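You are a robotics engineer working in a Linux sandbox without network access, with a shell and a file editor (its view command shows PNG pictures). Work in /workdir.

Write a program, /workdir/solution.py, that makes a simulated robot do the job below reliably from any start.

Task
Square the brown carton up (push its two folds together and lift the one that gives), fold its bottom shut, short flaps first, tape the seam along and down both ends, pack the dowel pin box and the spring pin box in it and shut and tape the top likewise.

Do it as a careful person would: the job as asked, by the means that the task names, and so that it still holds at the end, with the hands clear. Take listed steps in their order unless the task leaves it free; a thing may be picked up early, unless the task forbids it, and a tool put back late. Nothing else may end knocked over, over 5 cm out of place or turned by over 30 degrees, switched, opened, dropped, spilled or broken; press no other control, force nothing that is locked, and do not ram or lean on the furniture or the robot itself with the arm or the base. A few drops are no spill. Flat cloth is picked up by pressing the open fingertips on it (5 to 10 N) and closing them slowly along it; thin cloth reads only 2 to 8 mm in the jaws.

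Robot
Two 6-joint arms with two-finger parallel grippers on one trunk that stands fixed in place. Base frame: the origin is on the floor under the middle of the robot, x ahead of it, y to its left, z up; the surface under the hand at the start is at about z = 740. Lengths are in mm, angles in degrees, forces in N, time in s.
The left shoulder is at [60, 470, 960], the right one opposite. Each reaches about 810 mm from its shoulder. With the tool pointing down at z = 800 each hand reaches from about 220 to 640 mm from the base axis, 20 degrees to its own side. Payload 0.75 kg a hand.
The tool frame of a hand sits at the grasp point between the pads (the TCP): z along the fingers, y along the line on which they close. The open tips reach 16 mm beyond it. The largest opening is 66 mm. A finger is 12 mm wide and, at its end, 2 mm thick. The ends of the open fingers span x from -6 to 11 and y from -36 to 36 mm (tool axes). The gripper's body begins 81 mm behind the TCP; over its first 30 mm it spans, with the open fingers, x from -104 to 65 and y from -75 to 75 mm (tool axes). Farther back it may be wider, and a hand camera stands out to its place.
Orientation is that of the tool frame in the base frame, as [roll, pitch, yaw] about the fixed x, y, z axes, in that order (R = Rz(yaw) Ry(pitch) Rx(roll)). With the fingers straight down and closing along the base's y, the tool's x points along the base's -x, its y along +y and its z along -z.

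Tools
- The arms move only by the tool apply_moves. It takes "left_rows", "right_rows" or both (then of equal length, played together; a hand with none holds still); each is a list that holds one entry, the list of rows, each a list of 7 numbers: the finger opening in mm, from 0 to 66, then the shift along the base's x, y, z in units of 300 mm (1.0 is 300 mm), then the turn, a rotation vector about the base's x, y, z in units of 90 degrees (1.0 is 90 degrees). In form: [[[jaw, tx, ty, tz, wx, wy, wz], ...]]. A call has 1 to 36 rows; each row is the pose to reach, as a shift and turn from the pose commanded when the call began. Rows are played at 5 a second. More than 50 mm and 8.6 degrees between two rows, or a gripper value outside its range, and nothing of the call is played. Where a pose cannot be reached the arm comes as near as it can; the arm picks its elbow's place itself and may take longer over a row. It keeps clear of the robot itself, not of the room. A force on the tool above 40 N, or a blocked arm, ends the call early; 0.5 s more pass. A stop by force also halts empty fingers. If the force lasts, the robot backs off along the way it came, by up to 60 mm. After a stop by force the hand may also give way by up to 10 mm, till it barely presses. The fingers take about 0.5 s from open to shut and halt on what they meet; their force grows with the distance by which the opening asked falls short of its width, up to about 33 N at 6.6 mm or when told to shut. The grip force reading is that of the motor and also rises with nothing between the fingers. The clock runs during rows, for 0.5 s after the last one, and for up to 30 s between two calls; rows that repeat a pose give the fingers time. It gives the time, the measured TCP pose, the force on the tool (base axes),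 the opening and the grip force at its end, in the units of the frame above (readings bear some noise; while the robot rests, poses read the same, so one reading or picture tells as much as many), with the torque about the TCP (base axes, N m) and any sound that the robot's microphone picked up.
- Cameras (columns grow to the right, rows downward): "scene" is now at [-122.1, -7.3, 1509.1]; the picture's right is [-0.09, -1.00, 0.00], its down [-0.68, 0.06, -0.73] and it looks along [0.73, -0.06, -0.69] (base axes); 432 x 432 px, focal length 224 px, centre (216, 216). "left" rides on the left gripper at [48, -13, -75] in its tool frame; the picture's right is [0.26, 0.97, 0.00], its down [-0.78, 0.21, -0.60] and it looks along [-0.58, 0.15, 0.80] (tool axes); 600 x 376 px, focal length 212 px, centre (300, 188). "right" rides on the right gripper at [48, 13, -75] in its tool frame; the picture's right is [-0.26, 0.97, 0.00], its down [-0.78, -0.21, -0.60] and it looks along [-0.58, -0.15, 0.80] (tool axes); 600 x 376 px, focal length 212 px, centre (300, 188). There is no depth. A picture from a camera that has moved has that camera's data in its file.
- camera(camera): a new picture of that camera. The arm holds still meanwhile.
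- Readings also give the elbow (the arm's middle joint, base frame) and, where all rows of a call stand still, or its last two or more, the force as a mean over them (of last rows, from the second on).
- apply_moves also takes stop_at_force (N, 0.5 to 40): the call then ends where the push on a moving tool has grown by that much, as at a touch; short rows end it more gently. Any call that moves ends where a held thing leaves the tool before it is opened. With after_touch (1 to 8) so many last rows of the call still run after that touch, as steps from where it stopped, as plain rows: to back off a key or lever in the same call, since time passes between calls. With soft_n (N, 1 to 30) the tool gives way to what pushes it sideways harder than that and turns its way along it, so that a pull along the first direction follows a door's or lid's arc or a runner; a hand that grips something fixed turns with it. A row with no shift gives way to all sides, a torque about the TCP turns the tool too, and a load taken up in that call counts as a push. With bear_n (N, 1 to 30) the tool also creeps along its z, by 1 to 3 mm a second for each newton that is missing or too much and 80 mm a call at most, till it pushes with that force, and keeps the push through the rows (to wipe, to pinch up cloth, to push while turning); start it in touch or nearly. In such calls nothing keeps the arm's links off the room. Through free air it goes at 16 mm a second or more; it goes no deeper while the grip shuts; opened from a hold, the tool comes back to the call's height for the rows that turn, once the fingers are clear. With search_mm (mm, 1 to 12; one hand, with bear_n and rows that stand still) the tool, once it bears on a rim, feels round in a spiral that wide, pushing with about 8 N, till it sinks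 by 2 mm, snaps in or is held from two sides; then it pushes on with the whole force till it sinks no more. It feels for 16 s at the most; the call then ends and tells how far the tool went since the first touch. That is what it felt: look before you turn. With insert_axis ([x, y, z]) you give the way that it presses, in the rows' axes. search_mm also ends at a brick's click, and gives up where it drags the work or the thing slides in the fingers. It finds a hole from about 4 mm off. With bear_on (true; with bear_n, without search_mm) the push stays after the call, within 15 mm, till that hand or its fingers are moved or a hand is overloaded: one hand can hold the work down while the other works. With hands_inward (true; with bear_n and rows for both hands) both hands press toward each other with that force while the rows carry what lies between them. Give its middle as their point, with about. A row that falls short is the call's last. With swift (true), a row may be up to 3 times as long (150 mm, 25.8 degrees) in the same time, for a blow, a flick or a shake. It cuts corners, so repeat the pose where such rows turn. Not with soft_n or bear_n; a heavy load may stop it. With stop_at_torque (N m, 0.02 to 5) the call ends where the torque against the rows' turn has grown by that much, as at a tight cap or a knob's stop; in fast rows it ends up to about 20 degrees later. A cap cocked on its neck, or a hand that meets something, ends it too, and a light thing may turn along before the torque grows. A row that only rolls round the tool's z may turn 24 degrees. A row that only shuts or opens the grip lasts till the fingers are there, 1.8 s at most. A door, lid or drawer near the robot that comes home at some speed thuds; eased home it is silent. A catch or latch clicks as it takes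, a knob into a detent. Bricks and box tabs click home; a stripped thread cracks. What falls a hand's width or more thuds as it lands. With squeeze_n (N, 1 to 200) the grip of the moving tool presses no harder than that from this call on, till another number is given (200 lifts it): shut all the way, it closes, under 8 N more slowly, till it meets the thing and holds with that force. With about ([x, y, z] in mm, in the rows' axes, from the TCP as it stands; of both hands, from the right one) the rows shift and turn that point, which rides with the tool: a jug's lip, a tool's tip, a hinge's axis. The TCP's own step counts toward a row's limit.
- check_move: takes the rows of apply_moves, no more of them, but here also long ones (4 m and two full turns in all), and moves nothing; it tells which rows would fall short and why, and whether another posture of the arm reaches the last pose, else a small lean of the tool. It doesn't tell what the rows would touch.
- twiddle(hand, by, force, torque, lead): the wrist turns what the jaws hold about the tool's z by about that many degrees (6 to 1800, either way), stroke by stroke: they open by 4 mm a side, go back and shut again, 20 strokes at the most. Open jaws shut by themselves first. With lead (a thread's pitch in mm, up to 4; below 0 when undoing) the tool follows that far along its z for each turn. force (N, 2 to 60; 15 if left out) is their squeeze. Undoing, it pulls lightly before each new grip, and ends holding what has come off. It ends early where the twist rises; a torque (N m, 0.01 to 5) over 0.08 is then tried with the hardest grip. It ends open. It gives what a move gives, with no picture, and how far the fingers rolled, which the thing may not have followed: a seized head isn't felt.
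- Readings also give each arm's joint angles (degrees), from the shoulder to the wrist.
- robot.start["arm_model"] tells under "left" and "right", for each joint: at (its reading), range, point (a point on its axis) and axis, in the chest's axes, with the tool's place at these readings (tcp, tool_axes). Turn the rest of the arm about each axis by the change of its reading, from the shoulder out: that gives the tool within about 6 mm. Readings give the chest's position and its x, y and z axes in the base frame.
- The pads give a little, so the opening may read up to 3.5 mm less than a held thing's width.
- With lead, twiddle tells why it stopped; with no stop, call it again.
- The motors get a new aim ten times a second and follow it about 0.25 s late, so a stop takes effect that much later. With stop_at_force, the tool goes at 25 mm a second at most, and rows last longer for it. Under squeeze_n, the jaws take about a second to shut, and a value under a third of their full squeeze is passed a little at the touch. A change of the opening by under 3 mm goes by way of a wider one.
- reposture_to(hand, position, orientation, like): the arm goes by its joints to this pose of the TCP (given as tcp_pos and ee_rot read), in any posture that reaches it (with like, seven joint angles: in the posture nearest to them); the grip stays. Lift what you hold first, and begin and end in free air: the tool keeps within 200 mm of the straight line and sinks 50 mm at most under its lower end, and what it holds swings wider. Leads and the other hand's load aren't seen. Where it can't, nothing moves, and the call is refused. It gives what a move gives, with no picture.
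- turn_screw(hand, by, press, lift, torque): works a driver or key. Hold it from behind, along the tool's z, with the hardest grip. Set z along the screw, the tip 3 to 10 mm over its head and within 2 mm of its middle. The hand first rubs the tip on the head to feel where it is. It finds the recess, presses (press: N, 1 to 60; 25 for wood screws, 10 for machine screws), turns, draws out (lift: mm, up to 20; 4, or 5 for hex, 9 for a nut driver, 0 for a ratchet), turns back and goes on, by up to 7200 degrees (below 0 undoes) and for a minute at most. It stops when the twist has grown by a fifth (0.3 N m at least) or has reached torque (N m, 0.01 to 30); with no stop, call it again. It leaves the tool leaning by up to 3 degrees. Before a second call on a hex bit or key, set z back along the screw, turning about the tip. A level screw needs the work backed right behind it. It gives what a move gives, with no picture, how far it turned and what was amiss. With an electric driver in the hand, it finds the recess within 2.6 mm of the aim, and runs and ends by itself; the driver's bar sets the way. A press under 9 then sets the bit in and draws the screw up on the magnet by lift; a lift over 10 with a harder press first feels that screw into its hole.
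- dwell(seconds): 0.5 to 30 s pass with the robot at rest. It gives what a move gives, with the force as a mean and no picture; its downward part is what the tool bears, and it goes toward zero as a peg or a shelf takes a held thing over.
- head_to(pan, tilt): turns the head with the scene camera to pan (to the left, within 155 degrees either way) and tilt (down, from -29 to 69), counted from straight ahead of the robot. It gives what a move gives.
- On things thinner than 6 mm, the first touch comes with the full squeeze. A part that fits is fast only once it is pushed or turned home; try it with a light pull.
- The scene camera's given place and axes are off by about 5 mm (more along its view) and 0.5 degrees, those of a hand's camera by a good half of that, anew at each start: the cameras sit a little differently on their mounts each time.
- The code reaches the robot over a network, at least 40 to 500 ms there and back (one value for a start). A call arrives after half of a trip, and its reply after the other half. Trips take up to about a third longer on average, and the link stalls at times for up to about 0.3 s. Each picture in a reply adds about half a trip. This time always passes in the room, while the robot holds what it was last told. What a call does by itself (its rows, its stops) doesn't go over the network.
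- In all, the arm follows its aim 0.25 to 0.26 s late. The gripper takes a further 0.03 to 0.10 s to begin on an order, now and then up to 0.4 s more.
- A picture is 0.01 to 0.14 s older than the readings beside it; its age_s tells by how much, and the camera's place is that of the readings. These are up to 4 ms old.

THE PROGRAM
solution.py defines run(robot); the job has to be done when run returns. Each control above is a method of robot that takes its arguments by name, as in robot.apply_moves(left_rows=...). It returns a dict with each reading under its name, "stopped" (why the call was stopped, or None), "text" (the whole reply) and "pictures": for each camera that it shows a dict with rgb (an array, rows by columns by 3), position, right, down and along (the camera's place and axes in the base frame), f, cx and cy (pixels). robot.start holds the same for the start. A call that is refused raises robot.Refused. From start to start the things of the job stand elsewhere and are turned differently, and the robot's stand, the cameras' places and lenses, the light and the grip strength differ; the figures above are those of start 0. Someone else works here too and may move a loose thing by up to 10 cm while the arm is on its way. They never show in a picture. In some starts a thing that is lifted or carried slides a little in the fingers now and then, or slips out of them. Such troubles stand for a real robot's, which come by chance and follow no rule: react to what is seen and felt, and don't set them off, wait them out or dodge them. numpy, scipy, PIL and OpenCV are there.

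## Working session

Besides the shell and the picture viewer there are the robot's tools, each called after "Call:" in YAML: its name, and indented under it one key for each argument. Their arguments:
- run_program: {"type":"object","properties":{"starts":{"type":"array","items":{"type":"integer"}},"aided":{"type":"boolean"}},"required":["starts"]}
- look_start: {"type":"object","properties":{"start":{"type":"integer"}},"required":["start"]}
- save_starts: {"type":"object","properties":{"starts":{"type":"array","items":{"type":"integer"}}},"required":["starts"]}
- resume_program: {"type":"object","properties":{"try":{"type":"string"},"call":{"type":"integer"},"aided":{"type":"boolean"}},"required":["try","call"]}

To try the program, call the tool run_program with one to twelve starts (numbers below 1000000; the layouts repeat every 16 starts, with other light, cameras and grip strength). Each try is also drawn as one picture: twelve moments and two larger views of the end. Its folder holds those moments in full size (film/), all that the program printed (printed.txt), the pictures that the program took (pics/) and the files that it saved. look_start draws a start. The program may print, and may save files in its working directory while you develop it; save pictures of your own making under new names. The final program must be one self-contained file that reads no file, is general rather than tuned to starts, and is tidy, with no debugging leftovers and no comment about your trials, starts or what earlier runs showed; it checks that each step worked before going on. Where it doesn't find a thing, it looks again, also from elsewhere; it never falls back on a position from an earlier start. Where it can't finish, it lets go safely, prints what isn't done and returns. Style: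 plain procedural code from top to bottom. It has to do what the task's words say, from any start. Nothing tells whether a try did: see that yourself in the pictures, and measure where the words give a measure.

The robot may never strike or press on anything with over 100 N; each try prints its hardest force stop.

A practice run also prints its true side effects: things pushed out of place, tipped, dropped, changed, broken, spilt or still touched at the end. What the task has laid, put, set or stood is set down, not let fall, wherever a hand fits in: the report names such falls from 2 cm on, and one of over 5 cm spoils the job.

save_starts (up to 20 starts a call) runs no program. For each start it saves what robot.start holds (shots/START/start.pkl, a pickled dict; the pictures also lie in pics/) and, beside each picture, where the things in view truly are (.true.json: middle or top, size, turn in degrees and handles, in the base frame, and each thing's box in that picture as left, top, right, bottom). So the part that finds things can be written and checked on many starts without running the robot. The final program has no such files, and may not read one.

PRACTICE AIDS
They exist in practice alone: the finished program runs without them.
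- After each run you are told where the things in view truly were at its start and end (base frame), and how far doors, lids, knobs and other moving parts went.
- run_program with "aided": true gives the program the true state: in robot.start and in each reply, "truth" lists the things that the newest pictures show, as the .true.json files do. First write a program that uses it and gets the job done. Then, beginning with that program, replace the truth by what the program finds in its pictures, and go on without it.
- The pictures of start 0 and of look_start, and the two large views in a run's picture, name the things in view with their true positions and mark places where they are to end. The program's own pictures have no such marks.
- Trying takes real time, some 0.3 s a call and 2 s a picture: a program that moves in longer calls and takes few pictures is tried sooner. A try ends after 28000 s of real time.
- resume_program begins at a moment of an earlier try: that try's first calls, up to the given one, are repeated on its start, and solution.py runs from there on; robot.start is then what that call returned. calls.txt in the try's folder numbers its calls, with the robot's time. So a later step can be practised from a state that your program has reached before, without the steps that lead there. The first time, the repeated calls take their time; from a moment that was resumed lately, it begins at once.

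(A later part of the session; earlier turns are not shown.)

```bash
cd /workdir; ls; wc -l exp/*.py; cat exp/core.py
```

```text
__pycache__
exp
pics
runs
shots
solution.py
start0
tools
view
   354 exp/core.py
    81 exp/dev.py
    19 exp/e1.py
    22 exp/e10.py
    15 exp/e11.py
     9 exp/e12.py
    11 exp/e13.py
    24 exp/e14.py
    26 exp/e15.py
    13 exp/e16.py
    11 exp/e17.py
     8 exp/e18.py
    29 exp/e19.py
    17 exp/e2.py
     6 exp/e20.py
    16 exp/e21.py
    13 exp/e22.py
     8 exp/e23.py
    14 exp/e24.py
    17 exp/e25.py
    33 exp/e26.py
    35 exp/e27.py
     6 exp/e28.py
     2 exp/e29.py
    27 exp/e3.py
    11 exp/e30.py
    30 exp/e4.py
    21 exp/e5.py
    14 exp/e6.py
    32 exp/e7.py
    18 exp/e8.py
    17 exp/e9.py
   648 exp/job.py
   226 exp/job_old.py
    67 exp/kin.py
    89 exp/lib0.py
    78 exp/lib1.py
    55 exp/m1.py
    55 exp/steps.py
  2177 total
import re
from itertools import product

import numpy as np
import cv2
from scipy.optimize import least_squares
from scipy.spatial.transform import Rotation

X, Y, Z = np.eye(3)
HANDS = ("left", "right")
SIDE = {"left": 1, "right": -1}
SHOULDER = {h: np.array([60.0, 470 * SIDE[h], 960]) for h in HANDS}
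LIMITS = np.array([[-172, 172], [-102, 68], [18, 175], [-172, 172], [-103, 124], [-172, 172]], float)
TOOL = np.array([[0, 0, 1], [0, 1, 0], [-1, 0, 0]], float)
SAG = np.array([0, 2.85, 1.05, 4.5, 1.3, 0])
FRICTION = np.array([0.15, 0.25, 0.36, 0.2, 0.27, 0.26])
FRICTION_LOAD = np.array([0, 1.6, 0.47, 0.6, 0, 0])
GIVE = np.array([0.26, 0.19, 0.2, 0.65, 0.54, 4])
LOAD_BEND = np.array([0, 0, 0, 17.5, 16, 0])

state = {}
arms = {h: {"load": (0, np.zeros(3)), "trim": np.zeros(3), "push": np.zeros(3)} for h in HANDS}


class Trouble(Exception):
    """A step could not be done."""


def vec(*v):
    return np.array(v, float)


def unit(v):
    return np.asarray(v, float) / np.linalg.norm(v)


def turn(axis, degrees):
    return Rotation.from_rotvec(unit(axis) * np.radians(degrees)).as_matrix()


def rotvec(R):
    return Rotation.from_matrix(R).as_rotvec()


def matrix(w):
    return Rotation.from_rotvec(w).as_matrix()


def angle(R):
    return np.degrees(np.linalg.norm(rotvec(R)))


def sin(d):
    return np.sin(np.radians(d))


def cos(d):
    return np.cos(np.radians(d))


def heading(d):
    return vec(cos(d), sin(d), 0)


def bearing(v):
    return np.degrees(np.arctan2(v[1], v[0]))


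def wrap(d, period=360):
    return (d + period / 2) % period - period / 2


def frame(z, y):
    z = unit(z)
    y = unit(y - z * (y @ z))
    return np.column_stack([np.cross(y, z), y, z])


def rx(d):
    return np.array([[1, 0, 0], [0, cos(d), -sin(d)], [0, sin(d), cos(d)]])


def ry(d):
    return np.array([[cos(d), 0, sin(d)], [0, 1, 0], [-sin(d), 0, cos(d)]])


def rz(d):
    return np.array([[cos(d), -sin(d), 0], [sin(d), cos(d), 0], [0, 0, 1]])


# ---------------------------------------------------------------- arms

def links(hand, q):
    """TCP, tool axes, and each joint's axis and a point on it."""
    s = SIDE[hand]
    shoulder = SHOULDER[hand]
    upper = rz(-s * q[0]) @ ry(q[1])
    elbow = shoulder + upper @ [60, 0, 300]
    fore = upper @ ry(q[2] - 90)
    wrist = elbow + 300 * fore[:, 0]
    rolled = fore @ rx(-s * q[3])
    end = rolled @ ry(q[4]) @ rx(-s * q[5])
    axes = np.array([-s * Z, upper[:, 1], upper[:, 1], -s * fore[:, 0], rolled[:, 1], -s * end[:, 0]])
    return wrist + 200 * end[:, 0], end @ TOOL, axes, np.array([shoulder, shoulder, elbow, wrist, wrist, wrist])


def solve(hand, p, R, near=None, flip=False):
    """Joint angles for a pose, in the posture nearest to near; None if it is too far away."""
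    s = SIDE[hand]
    w = p - 200 * R[:, 2] - SHOULDER[hand]
    d, a = np.linalg.norm(w), np.hypot(60, 300)
    c1, c2 = (a * a + d * d - 9e4) / (2 * a * d), (a * a + 9e4 - d * d) / (600 * a)
    if max(abs(c1), abs(c2)) > 1:
        return None
    offset = np.degrees(np.arctan2(60, 300))
    q1 = np.degrees(np.arctan2(np.hypot(w[0], w[1]), w[2]) - np.arccos(c1)) - offset
    q2 = 180 - np.degrees(np.arccos(c2)) + offset
    M = (rz(bearing(w)) @ ry(q1 + q2 - 90)).T @ R @ TOOL.T
    q = vec(-s * bearing(w), q1, q2, -s * np.degrees(np.arctan2(M[1, 0], -M[2, 0])),
            np.degrees(np.arccos(np.clip(M[0, 0], -1, 1))), -s * np.degrees(np.arctan2(M[0, 1], M[0, 2])))
    both = [q, wrap(q * [1, 1, 1, 1, -1, 1] + [0, 0, 0, 180, 0, 180])]
    if near is None:
        return both[int(flip)]
    return min((near + wrap(c - near) for c in both), key=lambda c: np.abs(c - near).sum())


def slack(q):
    return -99 if q is None else np.minimum(q - LIMITS[:, 0], LIMITS[:, 1] - q).min()


def room(hand, poses, flip=False):
    """The least distance (degrees) from a joint's end, a straight wrist or a stretched elbow along a chain of poses."""
    q, least = None, 99
    for pose in poses:
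        q = solve(hand, pose[0], pose[1], q, flip)
        least = min(least, slack(q))
        if q is None:
            break
        least = min(least, (-q[4] if flip else q[4]) - 5, (q[2] - 24) / 4)
    return least


def call(name, **args):
    reply = getattr(state["robot"], name)(**args)
    if "left_tcp_pos" in reply:
        state["reading"] = reply
    return reply


def reading(hand, name):
    return np.array(state["reading"][hand + "_" + name], float)


def pose_of(hand):
    return reading(hand, "tcp_pos"), Rotation.from_euler("xyz", reading(hand, "ee_rot"), degrees=True).as_matrix()


def levers(hand, q, point, force=-Z):
    """The torque (N m) that a force at a point of the tool has about each joint."""
    p, R, axes, points = links(hand, q)
    return np.einsum("ij,ij->i", np.cross(p + R @ point - points, force), axes) / 1000


def joints(hand):
    """The measured joint angles, with the bend that the hand's load adds beyond the motors."""
    q = solve(hand, *pose_of(hand), reading(hand, "joint angles")[[0, 1, 3, 4, 5, 6]])
    mass, point = arms[hand]["load"]
    return q + mass * LOAD_BEND * levers(hand, q, point)


def felt(hand):
    return links(hand, joints(hand))[:2]


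def goal_of(hand):
    return links(hand, arms[hand]["q"])[:2]


def lag(hand):
    return goal_of(hand)[0] - felt(hand)[0]


def adopt(hand):
    """Take the measured pose as both goal and command, as the robot does after a stop."""
    arms[hand].update(q=joints(hand), sent=pose_of(hand), way=np.zeros(6), bias=np.zeros(6), trim=np.zeros(3),
                      push=np.zeros(3))


def command(hand):
    """The pose to ask for so that the soft joints come to rest at the goal."""
    arm = arms[hand]
    mass, point = arm["load"]
    own, load = levers(hand, arm["q"], -100 * Z), mass * levers(hand, arm["q"], point)
    droop = SAG * own + (9.81 * GIVE + LOAD_BEND) * load - GIVE * levers(hand, arm["q"], 16 * Z, arm["push"])
    q = arm["q"] + arm["bias"] - droop + (FRICTION + FRICTION_LOAD * np.abs(own + 0.5 * load)) * arm["way"]
    p, R = links(hand, np.clip(q, LIMITS[:, 0] - 2, LIMITS[:, 1] + 1))[:2]
    return p + arm["trim"], R


def between(a, b, t):
    return a[0] + (b[0] - a[0]) * t, matrix(rotvec(b[1] @ a[1].T) * t) @ a[1]


def steps(a, b, step, turn_step):
    return max(1, int(np.ceil(max(np.linalg.norm(b[0] - a[0]) / step, angle(b[1] @ a[1].T) / turn_step) - 1e-6)))


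def play(plan, hold=0, pushes=None, may_stop=False, loose=False, **options):
    """Play equally long lists of joint goals; False if the robot stopped early and that was allowed.

    With loose, the rows go on when something slides out from between the fingers."""
    rows = {h: [arms[h]["sent"]] for h in plan}
    count = len(next(iter(plan.values())))
    for k in range(count):
        aims = {}
        for h in plan:
            arm = arms[h]
            if pushes and h in pushes:
                arm["push"] = arm["push"] + (pushes[h] - arm["push"]) / (count - k)
            arm["way"] = np.clip(arm["way"] + (plan[h][k] - arm["q"]) / 0.15, -1, 1)
            arm["q"] = plan[h][k]
            aims[h] = command(h)
        n = max(steps(rows[h][-1], aims[h], 49, 8.4) for h in plan)
        for h in plan:
            last = rows[h][-1]
            rows[h] += [between(last, aims[h], (i + 1) / n) for i in range(n)]
    rows = {h: r[1:] + r[-1:] * hold for h, r in rows.items()}
    first = 0
    while first < len(next(iter(rows.values()))):
        args = {}
        for h, r in rows.items():
            p0, R0 = arms[h]["sent"]
            part = r[first:first + 36]
            args[h + "_rows"] = [[[float(arms[h]["jaw"]), *((p - p0) / 300).round(6).tolist(),
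                                   *(rotvec(R @ R0.T) / (np.pi / 2)).round(6).tolist()] for p, R in part]]
            arms[h]["sent"] = part[-1]
        reply = call("apply_moves", **args, **options)
        slipped = re.search(r"row (\d+).*left the tool", reply["stopped"] or "")
        if slipped and loose:
            for h in plan:
                arms[h]["sent"] = pose_of(h)
            first += int(slipped.group(1))
        elif reply["stopped"] or "out of reach" in reply["text"]:
            for h in plan:
                adopt(h)
            if may_stop:
                return False
            raise Trouble(reply["stopped"] or "a pose was out of reach")
        else:
            first += 36
    return True


def move(left=None, right=None, step=30, turn_step=6, hold=0, **options):
    """Straight moves through poses (position, axes); None keeps what the hand has."""
    routes = {h: r if isinstance(r, list) else [r] for h, r in zip(HANDS, (left, right)) if r is not None}
    plan = {h: [arms[h]["q"]] for h in routes}
    now = {h: goal_of(h) for h in routes}
    for k in range(max(map(len, routes.values()))):
        then = {}
        for h, r in routes.items():
            pose = (*r[min(k, len(r) - 1)], None, None)
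            then[h] = tuple(now[h][i] if pose[i] is None else pose[i] for i in range(2))
        n = max(steps(now[h], then[h], step, turn_step) for h in routes)
        for h in routes:
            for i in range(n):
                q = solve(h, *between(now[h], then[h], (i + 1) / n), plan[h][-1])
                if slack(q) < 0:
                    raise Trouble(f"the {h} hand cannot reach {then[h][0].round()}")
                plan[h].append(q)
        now = then
    return play({h: p[1:] for h, p in plan.items()}, hold, **options)


def shift(left=None, right=None, **options):
    return move(*[None if d is None else (goal_of(h)[0] + d,) for h, d in zip(HANDS, (left, right))], **options)


def posture(hand, pose, flip=False):
    q = solve(hand, *pose, flip=flip)
    if slack(q) < 0:
        raise Trouble(f"the {hand} hand cannot reach {pose[0].round()}")
    return q


def sweep(ends):
    """Go to joint angles through free air: the TCP along a line where it can, the wrist by its joints."""
    lines = {h: (goal_of(h)[0], links(h, q)[0]) for h, q in ends.items()}
    n = 1 + int(max(max(np.abs(q - arms[h]["q"]).max() / 7, np.linalg.norm(lines[h][1] - lines[h][0]) / 35)
                    for h, q in ends.items()))
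    plan = {h: [] for h in ends}
    for h, (p0, p1) in lines.items():
        for t in np.arange(1, n + 1) / n:
            mixed = arms[h]["q"] + (ends[h] - arms[h]["q"]) * t
            for _ in range(3):
                tcp, _, axes, points = links(h, mixed)
                J = np.radians(np.cross(axes[:3], tcp - points[:3]).T)
                mixed[:3] += np.linalg.solve(J.T @ J + 0.3 * np.eye(3), J.T @ (p0 + (p1 - p0) * t - tcp))
                mixed = np.clip(mixed, LIMITS[:, 0], LIMITS[:, 1])
            plan[h].append(mixed)
    return play(plan)


def swing(left=None, right=None, flip=False):
    return sweep({h: posture(h, pose, flip) for h, pose in zip(HANDS, (left, right)) if pose is not None})


def repose(hand, q, splits=3):
    """Let the robot go to joint angles by its own way, in parts if it must; this also sets its command anew."""
    arm = arms[hand]
    before = dict(arm)
    arm.update(way=np.clip((q - arm["q"]) / 0.15, -1, 1), q=q, bias=np.zeros(6), trim=np.zeros(3), push=np.zeros(3))
    p, R = arm["sent"] = command(hand)
    try:
        call("reposture_to", hand=hand, position=p.tolist(), like=np.insert(q, 2, 0).tolist(),
             orientation=Rotation.from_matrix(R).as_euler("xyz", degrees=True).tolist())
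    except state["robot"].Refused as refusal:
        arm.update(before)
        if not splits:
            raise Trouble(f"the {hand} arm cannot change its posture") from refusal
        midway = (q + arm["q"]) / 2
        midway[4] = np.copysign(max(abs(midway[4]), 25), q[4])
        repose(hand, midway, splits - 1)
        repose(hand, q, splits - 1)


def settle(*hands, tolerance=2, tries=2):
    """Take out what is left between goal and reading, in free air."""
    for _ in range(tries):
        off = [h for h in hands if np.linalg.norm(lag(h)) > tolerance]
        if not off:
            return
        for h in off:
            arm = arms[h]
            error = arm["q"] - joints(h)
            matters = np.abs(error) > [0.12, 0.12, 0.15, 0.3, 0.3, 0.5]
            arm["bias"] = arm["bias"] + 0.7 * error * matters
            arm["way"] = np.where(matters, np.sign(error), arm["way"])
        play({h: [arms[h]["q"]] for h in off})


def jaws(left=None, right=None, wait=3, **options):
    hands = [h for h, j in zip(HANDS, (left, right)) if j is not None]
    for h, j in zip(HANDS, (left, right)):
        if j is not None:
            arms[h]["jaw"] = j
    return play({h: [arms[h]["q"]] for h in hands}, wait, **options)



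def press(left=None, right=None, rows=5, hold=0):
    """Let the hands push with these forces (N) where they stand, raising them row by row."""
    ends = {h: f for h, f in zip(HANDS, (left, right)) if f is not None}
    return play({h: [arms[h]["q"]] * rows for h in ends}, hold, ends)
```

```bash
cd /workdir; sed -n 1,420p exp/job.py
```

```text
# ---------------------------------------------------------------- hands

PARK = vec(20, 0, 88)
TABLE = 740
HALF_LONG, HALF_WIDE, HALF_HIGH, FLAP = 101.75, 71.75, 50.5, 71
SHORT_HINGE, TOP = 46.5, 52.3
HEIGHTS = {-1: TABLE + HALF_HIGH + FLAP, 0: TABLE + 73.5, 1: TABLE + 55}
FLAT_TOP, BOX_TOP = TABLE + 10, TABLE + 34


def stance(x, y, course, up):
    """The carton's pose on the table: open top down (-1), lying with an open end toward the robot (0) or top up (1)."""
    a = heading(course)
    c = up * Z if up else np.cross(Z, a)
    return vec(x, y, HEIGHTS[up]), np.column_stack([a, np.cross(c, a), c])


def fingertips(point, along, closing):
    R = frame(along, closing)
    return point - 16 * R[:, 2], R


def tip_of(hand):
    p, R = felt(hand)
    return p + 16 * R[:, 2]


def raised(pose, height):
    return pose[0] + height * Z, pose[1]


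def reachable(hand, pose, flip=False, need=8, most=60):
    """The pose, leaning about the fingertips toward the shoulder as far as the arm's reach asks."""
    across, tip = np.cross(Z, SHOULDER[hand] - pose[0]), pose[0] + 16 * pose[1][:, 2]
    options = [turn(across, lean) @ pose[1] for lean in range(0, most + 1, 2)]
    return max(((tip - 16 * R[:, 2], R) for R in options), key=lambda o: min(slack(solve(hand, *o, flip=flip)), need))


def hover(hand, pose, flip=False, height=1010):
    return reachable(hand, raised(pose, max(height - pose[0][2], 0)), flip)


def parked(q):
    return np.r_[PARK, q[3:]]


def park(*hands):
    """Lift the hands and take them out of the way and out of the picture."""
    hands = hands or HANDS
    move(**{h: hover(h, goal_of(h), arms[h]["q"][4] < 0) for h in hands})
    sweep({h: parked(arms[h]["q"]) for h in hands})


def come_over(poses, flip=False, height=1010):
    """From where they are parked, bring the hands over these poses."""
    ends = {h: posture(h, hover(h, pose, flip, height), flip) for h, pose in poses.items()}
    for h, q in ends.items():
        repose(h, parked(q))
    sweep(ends)


def touch_down(*hands):
    """Go on lowering the hands till they meet something; the heights at which their tips then read."""
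    free = list(hands)
    for _ in range(8):
        before = {h: tip_of(h)[2] for h in free}
        shift(**{h: -3.5 * Z for h in free})
        free = [h for h in free if before[h] - tip_of(h)[2] > 1.4 or lag(h)[2] > -3]
        if not free:
            return {h: tip_of(h)[2] for h in hands}
    raise Trouble("the fingers found nothing to touch")


# ---------------------------------------------------------------- squaring up

def slide_flat(start, end):
    """Press the fingertips of both hands on the flat carton, turn it square and slide it to a place."""
    def tips(pose, height=0):
        return {h: reachable(h, fingertips(pose[0] + pose[1] @ vec(-25, 115 * SIDE[h], height), -Z, Y), need=10) for h in HANDS}

    square = vec(end[0][0], start[0][1] + 0.25 * (end[0][1] - start[0][1]), FLAT_TOP), end[1]
    path = [between(a, b, t) for a, b in ((start, square), (square, end)) for t in (0.25, 0.5, 0.75, 1)]
    jaws(0, 0, wait=0)
    come_over(tips(start))
    move(**tips(start, 25))
    settle(*HANDS)
    move(**tips(start), step=6)
    press(-8 * Z, -8 * Z)
    move(**{h: [tips(pose)[h] for pose in path] for h in HANDS}, step=10, turn_step=3)
    st('slid') #d
    press(0 * Z, 0 * Z, rows=2)
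    move(**tips(end, 40), step=10)
    park()


def square_up(flat, force=20, poke_at=2):
    """Push the two folds together, lift the right one, and fold the tube past square so that it stays square."""
    u, v = flat[1][:, 0], flat[1][:, 1]
    fold = vec(*flat[0][:2], 0) + 170 * v
    level = {h: TABLE for h in HANDS}

    def poke(hand, across, height, lean):
        along = -Z * cos(lean) - SIDE[hand] * v * sin(lean)
        return fingertips(fold + across * v + (level[hand] + height) * Z, along, np.cross(u, along))

    def left(opened, gap=0):
        t = np.clip((opened - 35) / 40, 0, 1)
        return poke("left", gap + 1 + 3 * t, 14 * t, 37 + 15 * t)

    def right(opened, gap=0):
        lean = np.interp(opened, [25, 55], [37, 27])
        return poke("right", -201 - gap - 140 * cos(opened), np.interp(opened, [75, 105], [140, 145]) * sin(opened), lean)

    def thrust(opened):
        diagonal = unit(v * (200 + 140 * cos(opened)) - Z * 140 * sin(opened))
        return np.interp(opened, [15, 40, 100], [force, 10, 7]) * diagonal - 5 * Z * (opened > 105)

    def open_to(*angles):
        for opened in angles:
            force = thrust(opened)
            move(left(opened), right(opened), step=6, turn_step=3, pushes={"left": -(force @ v) * v, "right": force})

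    jaws(0, 0, wait=0)
    wide = {"left": left(0, 16), "right": right(0, 16)}
    come_over(wide)
    move(**{h: [raised(p, 30), raised(p, 5)] for h, p in wide.items()}, step=20)
    level.update(touch_down(*HANDS))
    move(left(0, 16), right(poke_at, 16))
    settle(*HANDS)
    move(left(0), right(poke_at), step=4)
    press(-force * v, force * v)
    st(f'push {I(level.values())}') #d
    span = np.linalg.norm(tip_of("left") - tip_of("right"))
    open_to(9, 16, 25, 35)
    print('   span',round(span),round(np.linalg.norm(tip_of("left") - tip_of("right"))),wall()) #d
    if np.linalg.norm(tip_of("left") - tip_of("right")) > span - 8:
        open_to(20, 3)
        move(left(0, 16), right(3, 16), step=6, pushes={h: 0 * Z for h in HANDS})
        park()
        return
    open_to(47, 60, 75, 90, 105)
    st(f'arc wall {wall()}') #d
    press(right=thrust(106), rows=2)
    move([raised(left(105, 16), 40), raised(left(105, 65), 70)], step=12, pushes={"left": 0 * Z})
    for opened in (115, 123, 129, 133, 137, 141):
        if not move(right=right(opened), step=6, pushes={"right": thrust(opened)}, may_stop=True) or (opened > 125 and lag("right") @ v > 3):
            break
    st(f'arc {opened} wall {wall()} h {tip_of("right")[2]-level["right"]:.0f}',['right']) #d
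    call("dwell", seconds=4)
    for opened in (125, 110, 95):
        move(right=right(opened), step=8, pushes={"right": thrust(opened) * (opened - 95) / 40})
    move(right=raised(right(90, 25), 25), step=10)
    park()


# ---------------------------------------------------------------- turning the carton

def clamp(hand, pose, line, tilt, spot, squeeze):
    """Open fingertips on an end wall, closing along a line and at a spot given in the carton's axes."""
    p, R = pose
    out, closing = SIDE[hand] * R[:, 0], R @ line
    up = np.cross(out, closing)
    up *= np.sign(up[2])
    along = -out * cos(tilt) - up * sin(tilt)
    side = np.sign(np.cross(along, closing)[2])
    return fingertips(p + R @ spot + out * (103.5 - squeeze), along, side * closing)


def carry(start, end, lift, line, tilt, spot, squeeze, flip=False, jaw=66):
    """Take the carton between both hands from one pose to another."""
    parts = steps(start, end, 40, 9)
    path = [start, start, start, raised(start, lift)]
    path += [raised(between(start, end, t), lift * (1 + 0.7 * sin(180 * t))) for t in np.arange(1, parts + 1) / parts]
    path += [raised(end, min(lift, 10)), raised(end, 1)]

    def both(pose, depth):
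        return {h: clamp(h, pose, line, tilt, spot, depth) for h in HANDS}

    print('   room', [round(room(h, [both(p, 0)[h] for p in path], flip)) for h in HANDS]) #d
    jaws(jaw, jaw, wait=0)
    come_over(both(start, -25), flip)
    move(**both(start, -25))
    settle(*HANDS)
    for h in HANDS:
        arms[h]["trim"] = SIDE[h] * 0.6 * squeeze * start[1][:, 0]
    for k, pose in enumerate(path):
        move(**both(pose, squeeze), step=12 if 0 < k < len(path) - 1 else 6, turn_step=4)
        dbg_carry(k,pose,len(path)) #d
        a = pose[1][:, 0]
        lags = {h: lag(h) for h in HANDS}
        preload = np.mean([-SIDE[h] * (lags[h] + arms[h]["trim"]) @ a for h in HANDS])
        gap = (lags["left"] - lags["right"]) @ a / 2
        for h in HANDS:
            arms[h]["trim"] = arms[h]["trim"] + 0.6 * (lags[h] + SIDE[h] * (preload - squeeze - gap) * a)
            arms[h]["trim"][2] = max(arms[h]["trim"][2], -5)
    move(**both(end, 0), step=4)
    for h in HANDS:
        arms[h]["trim"] = np.zeros(3)
    move(**both(end, -25), step=5)
    park()


def slew(start, end, squeeze=4):
    carry(start, end, 6 if start[1][2, 2] < 0 else 1, Y, 62, start[1].T @ (25 * Z), squeeze)


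def lay_down(start, end):
    """A quarter turn of the taped carton that brings its open top toward the robot."""
    top = unit(end[1].T @ Z + start[1].T @ Z)
    carry(start, end, 30, np.cross(X, top), 38, 10 * Z + end[1].T @ (5 * Z), 9, flip=True, jaw=24)


def stand_up(start, end):
    """Pinch the upper flap of the lying carton's near end and raise that end, the far edge sliding on the table."""
    courses = [bearing(pose[1][:, 0]) for pose in (start, end)]
    far = end[0][2] - TABLE
    edges = [vec(*pose[0][:2], TABLE) + d * heading(course - 90) for pose, course, d in zip((start, end), courses, (far, -73.5))]

    def pinch(tipped, tilt, sign, depth=28):
        t = np.clip((tipped - 15) / 65, 0, 1)
        a = heading(courses[0] + t * (courses[1] - courses[0]))
        ahead = np.cross(a, Z)
        edge = edges[0] + t * (edges[1] - edges[0]) + (3 - 5 * t + 8 * sin(180 * t)) * Z
        hinge = edge + turn(a, tipped) @ (145 * Z - (far + HALF_HIGH) * ahead)
        R = turn(a, tilt)
        return fingertips(hinge - (FLAP - depth) * R @ ahead, R @ (ahead * cos(20) + a * sin(20)), sign * R @ Z)

    def route(sign):
        p, R = pinch(0, 25, sign)
        astride = p + vec(0, 0, -22), R
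        return [(astride[0] - 60 * np.cross(start[1][:, 0], Z), R), astride,
                *[pinch(tipped, max(25, 8 + 0.94 * tipped), sign) for tipped in range(10, 91, 10)]]

    flip, way = max(((flip, route(sign)) for sign in (1, -1) for flip in (False, True)), key=lambda o: room("right", o[1], o[0]))
    print('   room',flip,[round(room('right',route(s),f)) for s in(1,-1) for f in(0,1)],I(solve('right',*way[0],flip=flip)),I(solve('right',*way[-1],flip=flip))) #d
    jaws(right=66, wait=0)
    come_over({"right": way[0]}, flip)
    move(right=way[0], step=20)
    settle("right")
    move(right=way[1:3], step=8)
    st('hook',['right']); cs() #d
    jaws(right=0, wait=4)
    st('shut',['right']); cs() #d
    for pose in way[3:]:
        move(right=pose, step=12, turn_step=4)
        if pose is way[5] or pose is way[-2]: st('',['right']); cs() #d
    st('end',['right']); cs() #d
    jaws(right=40)
    shift(right=-50 * way[-1][1][:, 2], step=12)
    park("right")


# ---------------------------------------------------------------- flaps

def short_flap_pose(hand, pose, radius, fold, lean, opening=66):
    """The inner one of the open fingers on a short flap that is folded inward by so many degrees."""
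    a = pose[1][:, 0]
    out = SIDE[hand] * a
    tip = pose[0] + out * (HALF_LONG - radius * sin(fold)) + Z * (SHORT_HINGE + radius * cos(fold)) + 8 * np.cross(a, Z)
    p, R = fingertips(tip, -Z * cos(lean) - out * sin(lean), a)
    return p + SIDE[hand] * R[:, 1] * opening / 2, R


def long_flap_pose(hand, pose, radius, fold, lean, aslant=0.7):
    """Shut fingertips on a long flap that is folded inward by so many degrees."""
    a = pose[1][:, 0]
    out = SIDE[hand] * np.cross(Z, a)
    along = -Z - out * np.tan(np.radians(lean)) - aslant * SIDE[hand] * a
    tip = pose[0] + out * (HALF_WIDE - radius * sin(fold)) + Z * (HALF_HIGH + radius * cos(fold))
    return reachable(hand, fingertips(tip, along, np.cross(along, -out)), need=14, most=30)


def flap_routes(place, pose, way, right_way=None):
    return {h: [place(h, pose, *w) for w in ways] for h, ways in zip(HANDS, (way, right_way or way))}


def begin_at(routes, jaw, height):
    """Bring both hands down to the first poses of their routes."""
    first = {h: route[0] for h, route in routes.items()}
    jaws(jaw, jaw, wait=0)
    come_over(first, height=height)
    move(**first, step=15)
    settle(*HANDS)


def fold_short_flaps(pose, gap=11):
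    """Push each short flap in while the other hand backs the carton; pinch both so that they spring back to about level."""
    def go(hands, *way, **options):
        move(**{h: [short_flap_pose(h, pose, *w) for w in way] for h in hands}, **options)

    inward = (50, -22, 34), (45, -6, 32), (42, 15, 30), (40, 45, 25), (38, 70, 20), (37, 90, 15), (38, 112, 12)
    astride = 46, 128, 8
    begin_at(flap_routes(short_flap_pose, pose, [(40, -70, 42)], [(62, -45, 34)]), 66, pose[0][2] + 160)
    go(["left"], (10, -30, 42), step=6)
    go(["right"], *inward, step=5)
    st('short'); cs() #d
    go(["right"], (40, 70, 15), (50, 20, 25), (40, -50, 38), (28, -115, 42), step=12)
    go(["right"], (13, -155, 42), step=6)
    go(["left"], (26, -65, 42), (56, -45, 34), step=10)
    go(["left"], *inward, astride, step=5)
    st('short'); cs() #d
    go(["right"], (28, -115, 42), (45, -40, 35), (60, 20, 20), step=12)
    go(["right"], (45, 50, 15), (38, 90, 12), (38, 112, 10), astride, step=5)
    st('astride'); cs() #d
    for opening in (50, 36, 24, 16, gap):
        jaws(opening, opening, wait=1, loose=True)
    call("dwell", seconds=3)
    st('pinch'); cs() #d
    jaws(24, 24, wait=2, loose=True)
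    jaws(66, 66, wait=2, loose=True)
    go(HANDS, (38, 112, 10), (30, 90, 10), (90, 10, 20), step=12)
    park()


def fold_long_flaps(pose, spread):
    """Fold the near flap in while the right hand backs the carton, then the far one while the left holds it down."""
    def go(hand, *way, force=0, step=5):
        fold = way[-1][1]
        push = force * (SIDE[hand] * np.cross(pose[1][:, 0], Z) * cos(fold) - Z * sin(fold))
        move(**{hand: [long_flap_pose(hand, pose, *w) for w in way]}, step=step, pushes={hand: push})
        st(str(fold)); cs() #d

    near = [(88, -85, 40), (66, -82, 40), (60, -62, 38), (54, -42, 33), (48, -24, 28)] if spread else [(54, -32, 28)]
    lean = 38 if spread else 22
    beside = pose[0] - 135 * spread * pose[1][:, 0], pose[1]
    begin_at({"left": [long_flap_pose("left", pose, *near[0])], "right": [long_flap_pose("right", beside, 36, -70, lean)]},
             0, pose[0][2] + 160)
    go("right", (36, -70, lean), step=15)
    go("right", (10, -30, lean))
    far = [(26, -62, lean), (56, -42, 25), (50, -24, 25)] if spread else [(22, -50, lean), (48, -20, lean)]
    for hand, way in (("left", near), ("right", far)):
        go(hand, *way, (46, -6, 22), step=6)
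        go(hand, (43, 15, 20), (42, 35, 20), force=5)
        go(hand, (41, 52, 20), (40, 70, 20), force=9)
        go(hand, (40, 92, 20), force=16 if hand == "left" else 12)
    call("dwell", seconds=2)
    move(**flap_routes(long_flap_pose, pose, [(44, 55, 20), (110, 10, 15)]), step=12, pushes={h: 0 * Z for h in HANDS})
    park()


def spread_flaps(pose):
    """Bend the top flaps outward, the near one far, so that a hand fits into the carton."""
    routes = flap_routes(short_flap_pose, pose, [(58, 32, 8), (52, 5, 8), (52, -20, 5), (52, -45, 5)])
    begin_at(routes, 66, 1000)
    move(**routes, step=6)
    call("dwell", seconds=2)
    move(**flap_routes(short_flap_pose, pose, [(52, -20, 5), (55, 5, 8), (110, 5, 12)]), step=10)
    park()
    cs() #d
    outward = [(np.interp(fold, [-30, 5, 25], [50, 56, 62]), fold, 5, np.interp(fold, [-60, 5], [0.35, 0.7]))
               for fold in (25, 5, -10, -20, -32, -45, -58, -70, -85, -100, -112)]
    inward = [*outward[8:0:-2], (90, 5, 5, 0.7)]
    routes, returns = (flap_routes(long_flap_pose, pose, way, [(r, max(fold, -45), 5) for r, fold, *_ in way])
                       for way in (outward, inward))
    begin_at(routes, 0, 1000)
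    move(**routes, step=6)
    call("dwell", seconds=3)
    move(**returns, step=8)
    park()


# ---------------------------------------------------------------- tape

GUN_LOAD = 0.5, vec(55, -5, 55)
GUN_HOLD = vec(130, 19, 135), frame(vec(sin(46), 0, -cos(46)), -Y).T


def gun_pose(carton, along, height, pitch, aside=0, hold=GUN_HOLD):
    """The left hand's pose that has the roller at a place of the seam's frame, the handle leading and raised by pitch.

    A low handle also points a little to the left, so that a push on the roller keeps the gun against its stop in the hand."""
    t = carton[1][:, 0]
    left = np.cross(Z, t)
    gun = np.column_stack([-cos(pitch) * t - sin(pitch) * Z, cos(pitch) * Z - sin(pitch) * t, left])
    R = rz(np.interp(pitch, [10, 50], [6, 0])) @ gun @ hold[1].T
    return carton[0] + along * t + aside * left + (TOP + height) * Z - R @ hold[0], R


def bar_pose(carton, aside, height, along=22, lean=58):
    """The right hand's shut fingers laid across the seam."""
    t = carton[1][:, 0]
    left = np.cross(Z, t)
    d = left * sin(lean) - Z * cos(lean)
    pose = fingertips(carton[0] + along * t + aside * left + (TOP + height) * Z, d, np.cross(t, d))
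    return reachable("right", pose, need=14, most=16)


def taping_place(up):
    """Where both hands reach the whole seam best."""
    return stance(315, 8, 43, up) if up < 0 else stance(325, 10, 48, up)


def handle_pose(gun, tilt=0):
    return gun[0] + gun[1] @ vec(50, 0, -7), gun[1] @ frame(vec(sin(tilt), 0, -cos(tilt)), -Y)


def within_roll(gun, route):
    """The gun's pose, turned about the grip as little as the wrist's range asks for a route."""
    for yaw in range(0, 25, 2):
        turned = gun[0] + gun[1] @ (50 * X - 50 * heading(yaw)), gun[1] @ rz(yaw)
        if room("left", route(turned)) > 2:
            break
    return turned


def take_gun(gun):
    grip = handle_pose(within_roll(gun, lambda g: [raised(handle_pose(g, 20), z) for z in (0, 130)]), 20)
    jaws(60, wait=0)
    come_over({"left": grip})
    move([raised(grip, 80), raised(grip, 45)])
    settle("left")
    pic('left','gun') #d
    move(grip, step=10)
    jaws(0, wait=5)
    st('gun',['left']) #d
    arms["left"]["load"] = GUN_LOAD
    move(raised(grip, 130), step=10, hold=5, squeeze_n=18)
    print('   lifted',reading('left','opening'),reading('left','grip_force'),hang_true()) #d
    move(reachable("left", raised(grip, 330), need=30), step=15, hold=3, squeeze_n=200)
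```

```bash
cd /workdir; sed -n 420,648p exp/job.py
```

```text
    move(reachable("left", raised(grip, 330), need=30), step=15, hold=3, squeeze_n=200)
    print('   lifted',reading('left','opening'),reading('left','grip_force'),hang_true()) #d
    repose("left", arms["left"]["q"])


def put_gun(gun):
    def route(g):
        return [reachable("left", raised(handle_pose(g, 25), 280), need=2), raised(handle_pose(g, 25), 90), raised(handle_pose(g, 20), 4)]

    gun = within_roll((gun[0] + vec(-6, 10, 0), gun[1]), route)
    high, near, down = route(gun)
    swing(high)
    move(near, step=15)
    settle("left")
    move(down, step=6)
    arms["left"]["load"] = 0, np.zeros(3)
    jaws(0, wait=1)
    jaws(50)
    move(raised(handle_pose(gun, 10), 120))
    park("left")


def hold_flaps(carton):
    """Press one long flap down with the left hand, and lay the right hand's fingers across both in its stead."""
    def flap(radius, fold):
        return long_flap_pose("left", carton, radius, fold, 35)

    jaws(0, 0, wait=0)
    come_over({"left": flap(70, 10), "right": bar_pose(carton, -30, 100)}, height=carton[0][2] + 130)
    move(flap(46, 20), step=10)
    settle(*HANDS)
    move([flap(42, 45), flap(41, 65)], step=5, pushes={"left": -6 * Z})
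    move(flap(40, 92), step=5, pushes={"left": -15 * Z})
    st('fork',['left']); cs() #d
    move(right=bar_pose(carton, 14, 55), step=15)
    settle("right")
    move(right=bar_pose(carton, 16, 0), step=6, pushes={"right": -5 * Z})
    press(-5 * Z, -16 * Z)
    move([flap(44, 55), flap(90, 10)], step=12, pushes={"left": 0 * Z})
    st('bar',['right']); cs() #d
    park("left")


def tape_seam(carton):
    """Lay one strip up the near end, along the seam and down the far end, and cut it."""
    t = carton[1][:, 0]
    axes = np.array([t, np.cross(Z, t), Z])
    trim, holds, now = np.zeros(3), [GUN_HOLD, GUN_HOLD], [60]

    def hold(pitch):
        return between(*holds, np.interp(pitch, [10, 78], [0, 1]))

    def roll(*way, step=6, turn_step=2):
        now[0] = way[-1][2]
        move([gun_pose(carton, s + trim[0], z + trim[2], pitch, trim[1] + sum(aside), hold(pitch)) for s, z, pitch, *aside in way],
             step=step, turn_step=turn_step)
        gs(carton,str(way[-1])+'b'+I(behind()),hold(now[0])) #d

    def behind():
        """How far the roller stays behind its goal, along the seam, aside and upward."""
        (p, R), (p_felt, R_felt) = goal_of("left"), felt("left")
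        return axes @ (p - p_felt + (R - R_felt) @ hold(now[0])[0])

    def lean_on(axis, wanted, *place, tries=3):
        """Move the goal till the roller bears on the carton with the wanted give."""
        for _ in range(tries):
            roll(place, step=5)
            error = wanted - behind()[axis]
            if abs(error) < 3:
                return
            trim[axis] += np.clip(error, -10, 10)

    roll((0, 110, 60, 200), (40, 80, 30, 100), (90, 45, 10, 25), step=25, turn_step=5)
    pic('scene','wait'); call('dwell',seconds=.5); holds[0]=see_hold() #d
    roll((20, 85, 45, 60), (-115, 60, 78, 25), step=25, turn_step=5)
    pic('scene','wait'); call('dwell',seconds=.5); holds[1]=see_hold() #d
    roll((-148, 35, 78), (-148, 0, 84), (-140, -56, 94, -4), step=15, turn_step=4)
    roll((-112, -54, 94, -4))
    lean_on(0, 21, -86, -46, 94, -4)
    for height in range(-2, 48, 8):
        roll((-86, height, 94, -4), step=4)
        if behind()[0] < 10:
            break
    else:
        raise Trouble("the roller did not come over the carton's edge")
    roll((-82, 8, 86, -2), (-76, -8, 78))
    lean_on(2, -19, -70, -8, 78)
    trim[0] = 0
    roll((-35, -8, 78), step=5)
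    press(right=0 * Z, rows=2)
    move(right=[bar_pose(carton, *w) for w in ((15, 22, 30), (-50, 35, 30), (-50, 30, -75), (-38, 10, -76))], step=20)
    move(right=bar_pose(carton, -38, -4, -76), step=6)
    press(right=-16 * Z)
    st('hold',['right']); cs() #d
    for along, pitch in ((-15, 68), (5, 54), (25, 38), (45, 22), (62, 8)):
        lean_on(2, np.interp(pitch, [10, 50], [-15, -19]), along, -8, pitch, tries=1)
    for along in range(76, 180, 8):
        roll((along, -8, 4), step=4)
        if behind()[2] > -7:
            break
    else:
        raise Trouble("the roller did not come to the carton's end")
    trim[0] = along - 124
    roll((124, -12, 3))
    lean_on(0, -15, 102, -12, 3, tries=2)
    roll((102, -42, 3), step=4)
    roll((110, -42, 20), (114, -44, 40), (114, -44, 78), step=5, turn_step=3)
    roll((140, -40, 75), (160, 20, 65), (100, 110, 60, 200), step=20, turn_step=5)
    press(right=0 * Z, rows=2)
    move(right=[bar_pose(carton, -38, 15, -76), bar_pose(carton, -70, 70, -76)], step=15)
    park("right")


# ---------------------------------------------------------------- packing

HAND_SHAPE = np.array([[x, y, -72] for x in (-20, 20) for y in range(-78, 79, 26)]
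                      + [[x, y, z] for x, z in ((65, -70), (65, -95), (-70, -95), (-120, -95), (-120, -140)) for y in (-28, 28)]
                      + [[x, y, z] for x in (-38, 38) for y in (-38, 38) for z in (-125, -165, -205)], float)
FINGER_SHAPE = np.array([[x, y, z] for x, y, z in product((-8, 8), (-38, 38), (16, -5))], float)
BOX_OUTLINE = np.array([[x, y, -15] for x in (-55, -27, 0, 27, 55) for y in (-22.5, 0, 22.5)], float)


def clearance(pose, shape, blocks):
    """The least distance of a shape's points from blocks, each given by its pose and two corners."""
    points = pose[0] + shape @ pose[1].T
    least = 99
    for (p, R), low, high in blocks:
        local = (points - p) @ R
        beyond = np.maximum(np.array(low) - local, local - high)
        least = min(least, (np.linalg.norm(np.maximum(beyond, 0), axis=1) + np.minimum(beyond.max(1), 0)).min())
    return least


def gun_blocks(gun):
    return [(gun, (-55, -15, -30), (80, 15, 15)), (gun, (75, -30, -30), (190, 88, 30)), (gun, (190, -45, -30), (252, 30, 30))]


def box_block(box):
    return box, (-55, -22.5, -34), (55, 22.5, 0)


def open_carton_blocks(carton):
    return [(carton, (-104, -74, -60), (104, 74, 60)), (carton, (-100, -94, 85), (100, 135, 122)),
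            (carton, (-124, -70, 85), (124, 70, 118)), (carton, (-112, -84, 60), (112, 110, 85))]


def rake_pose(hand, top):
    """Fingertips on a box's top, leaning as far as the reach asks."""
    tangent = np.cross(Z, top - SHOULDER[hand])
    return raised(reachable(hand, fingertips(top + 25 * Z, -Z, tangent), need=6), -25)


def box_grip(hand, top, back, lean=0):
    """Fingers astride a box, the hand's bulky side toward back."""
    return reachable(hand, fingertips(top + 4 * back - 15 * Z, turn(back, lean) @ -Z, np.cross(Z, back)), need=5, most=12)


def plan_fetch(box, blocks):
    """Which hand takes a box, with which side, and from where it can; the worth of that plan comes first."""
    best = (-np.inf,)
    spots = [box[0]] + [vec(x, y, BOX_TOP) for x in range(455, 560, 15) for y in range(-270, 271, 20)]
    rakes = {h: rake_pose(h, box[0]) for h in HANDS}
    for hand, spot in product(HANDS, spots):
        way = np.linalg.norm(spot - box[0])
        far = [np.linalg.norm((p - SHOULDER[hand])[:2]) for p in (box[0], spot)]
        if far[0] > 715 or far[1] > (565 if way else 580) or way > 180 or -way < best[0]:
            continue
        for back in (box[1][:, 0], -box[1][:, 0]):
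            grip = box_grip(hand, spot, back)
            if slack(solve(hand, *grip)) < 4:
                continue
            free = [clearance(grip, HAND_SHAPE, blocks), clearance(grip, FINGER_SHAPE, blocks) + 8]
            if way:
                for t in np.linspace(0.2, 1, 5):
                    free += [clearance((box[0] + t * (spot - box[0]), box[1]), BOX_OUTLINE, blocks) + 8,
                             clearance((rakes[hand][0] + t * (spot - box[0]), rakes[hand][1]), HAND_SHAPE, blocks) + 8]
                free = np.array(free) - 12
            worth = 3 * min(*free, 20) + 12 * min(*free, 8) - 96 - way - 60 * (way > 0)
            if worth > best[0]:
                best = worth, hand, spot, back, min(free)
    return best


def rake(hand, start, end):
    """Press the fingertips on a box's top and draw it from one place to another."""
    first = rake_pose(hand, start)
    last = first[0] + 1.1 * (end - start), first[1]
    jaws(**{hand: 18}, wait=0)
    come_over({hand: first})
    move(**{hand: [raised(first, 40), raised(first, 5)]}, step=20)
    move(**{hand: raised(first, -2)}, step=6)
    press(**{hand: -9 * Z})
    move(**{hand: raised(last, -2)}, step=10)
    st('raked',[hand]) #d
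    press(**{hand: 0 * Z}, rows=2)
    shift(**{hand: 40 * Z + lag(hand) * [-1, -1, 0]}, step=10)
    park(hand)


def pack(hand, box, back, carton, slot):
    grip = box_grip(hand, box[0], back)
    jaws(**{hand: 66}, wait=0)
    come_over({hand: grip}, height=1000)
    move(**{hand: [reachable(hand, raised(grip, 120)), raised(grip, 70), raised(grip, 35)]})
    settle(hand)
    pic(hand,'pre') #d
    move(**{hand: grip}, step=8)
    jaws(**{hand: 0}, wait=4)
    st('shut',[hand]); tr('dowel pin box','spring pin box') #d
    arms[hand]["load"] = 0.2, 16 * Z
    move(**{hand: [raised(grip, 60), hover(hand, grip, height=1000)]}, step=15)
    a = carton[1][:, 0]
    near = np.cross(Z, a)

    def over(offset, height):
        return raised(box_grip(hand, vec(*carton[0][:2], BOX_TOP + 12) + slot * offset * a, near, -6 * slot), height)

    swing(**{hand: hover(hand, over(30, 0), height=1000)})
    move(**{hand: reachable(hand, over(30, 125), need=5)}, step=15)
    settle(hand)
    st('enter',[hand]); tr('dowel pin box','spring pin box'); cs(); pic(hand,'enter') #d
    for w in ((30, 70), (33, 35), (33, 12), (26, 5), (26, -2)):
        move(**{hand: over(*w)}, step=8)
        st(str(w),[hand]) #d
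    arms[hand]["load"] = 0, np.zeros(3)
    jaws(**{hand: 51}, wait=3)
    move(**{hand: reachable(hand, over(26, 125), need=5)}, step=12)
    park(hand)
    tr('dowel pin box','spring pin box'); cs() #d
```

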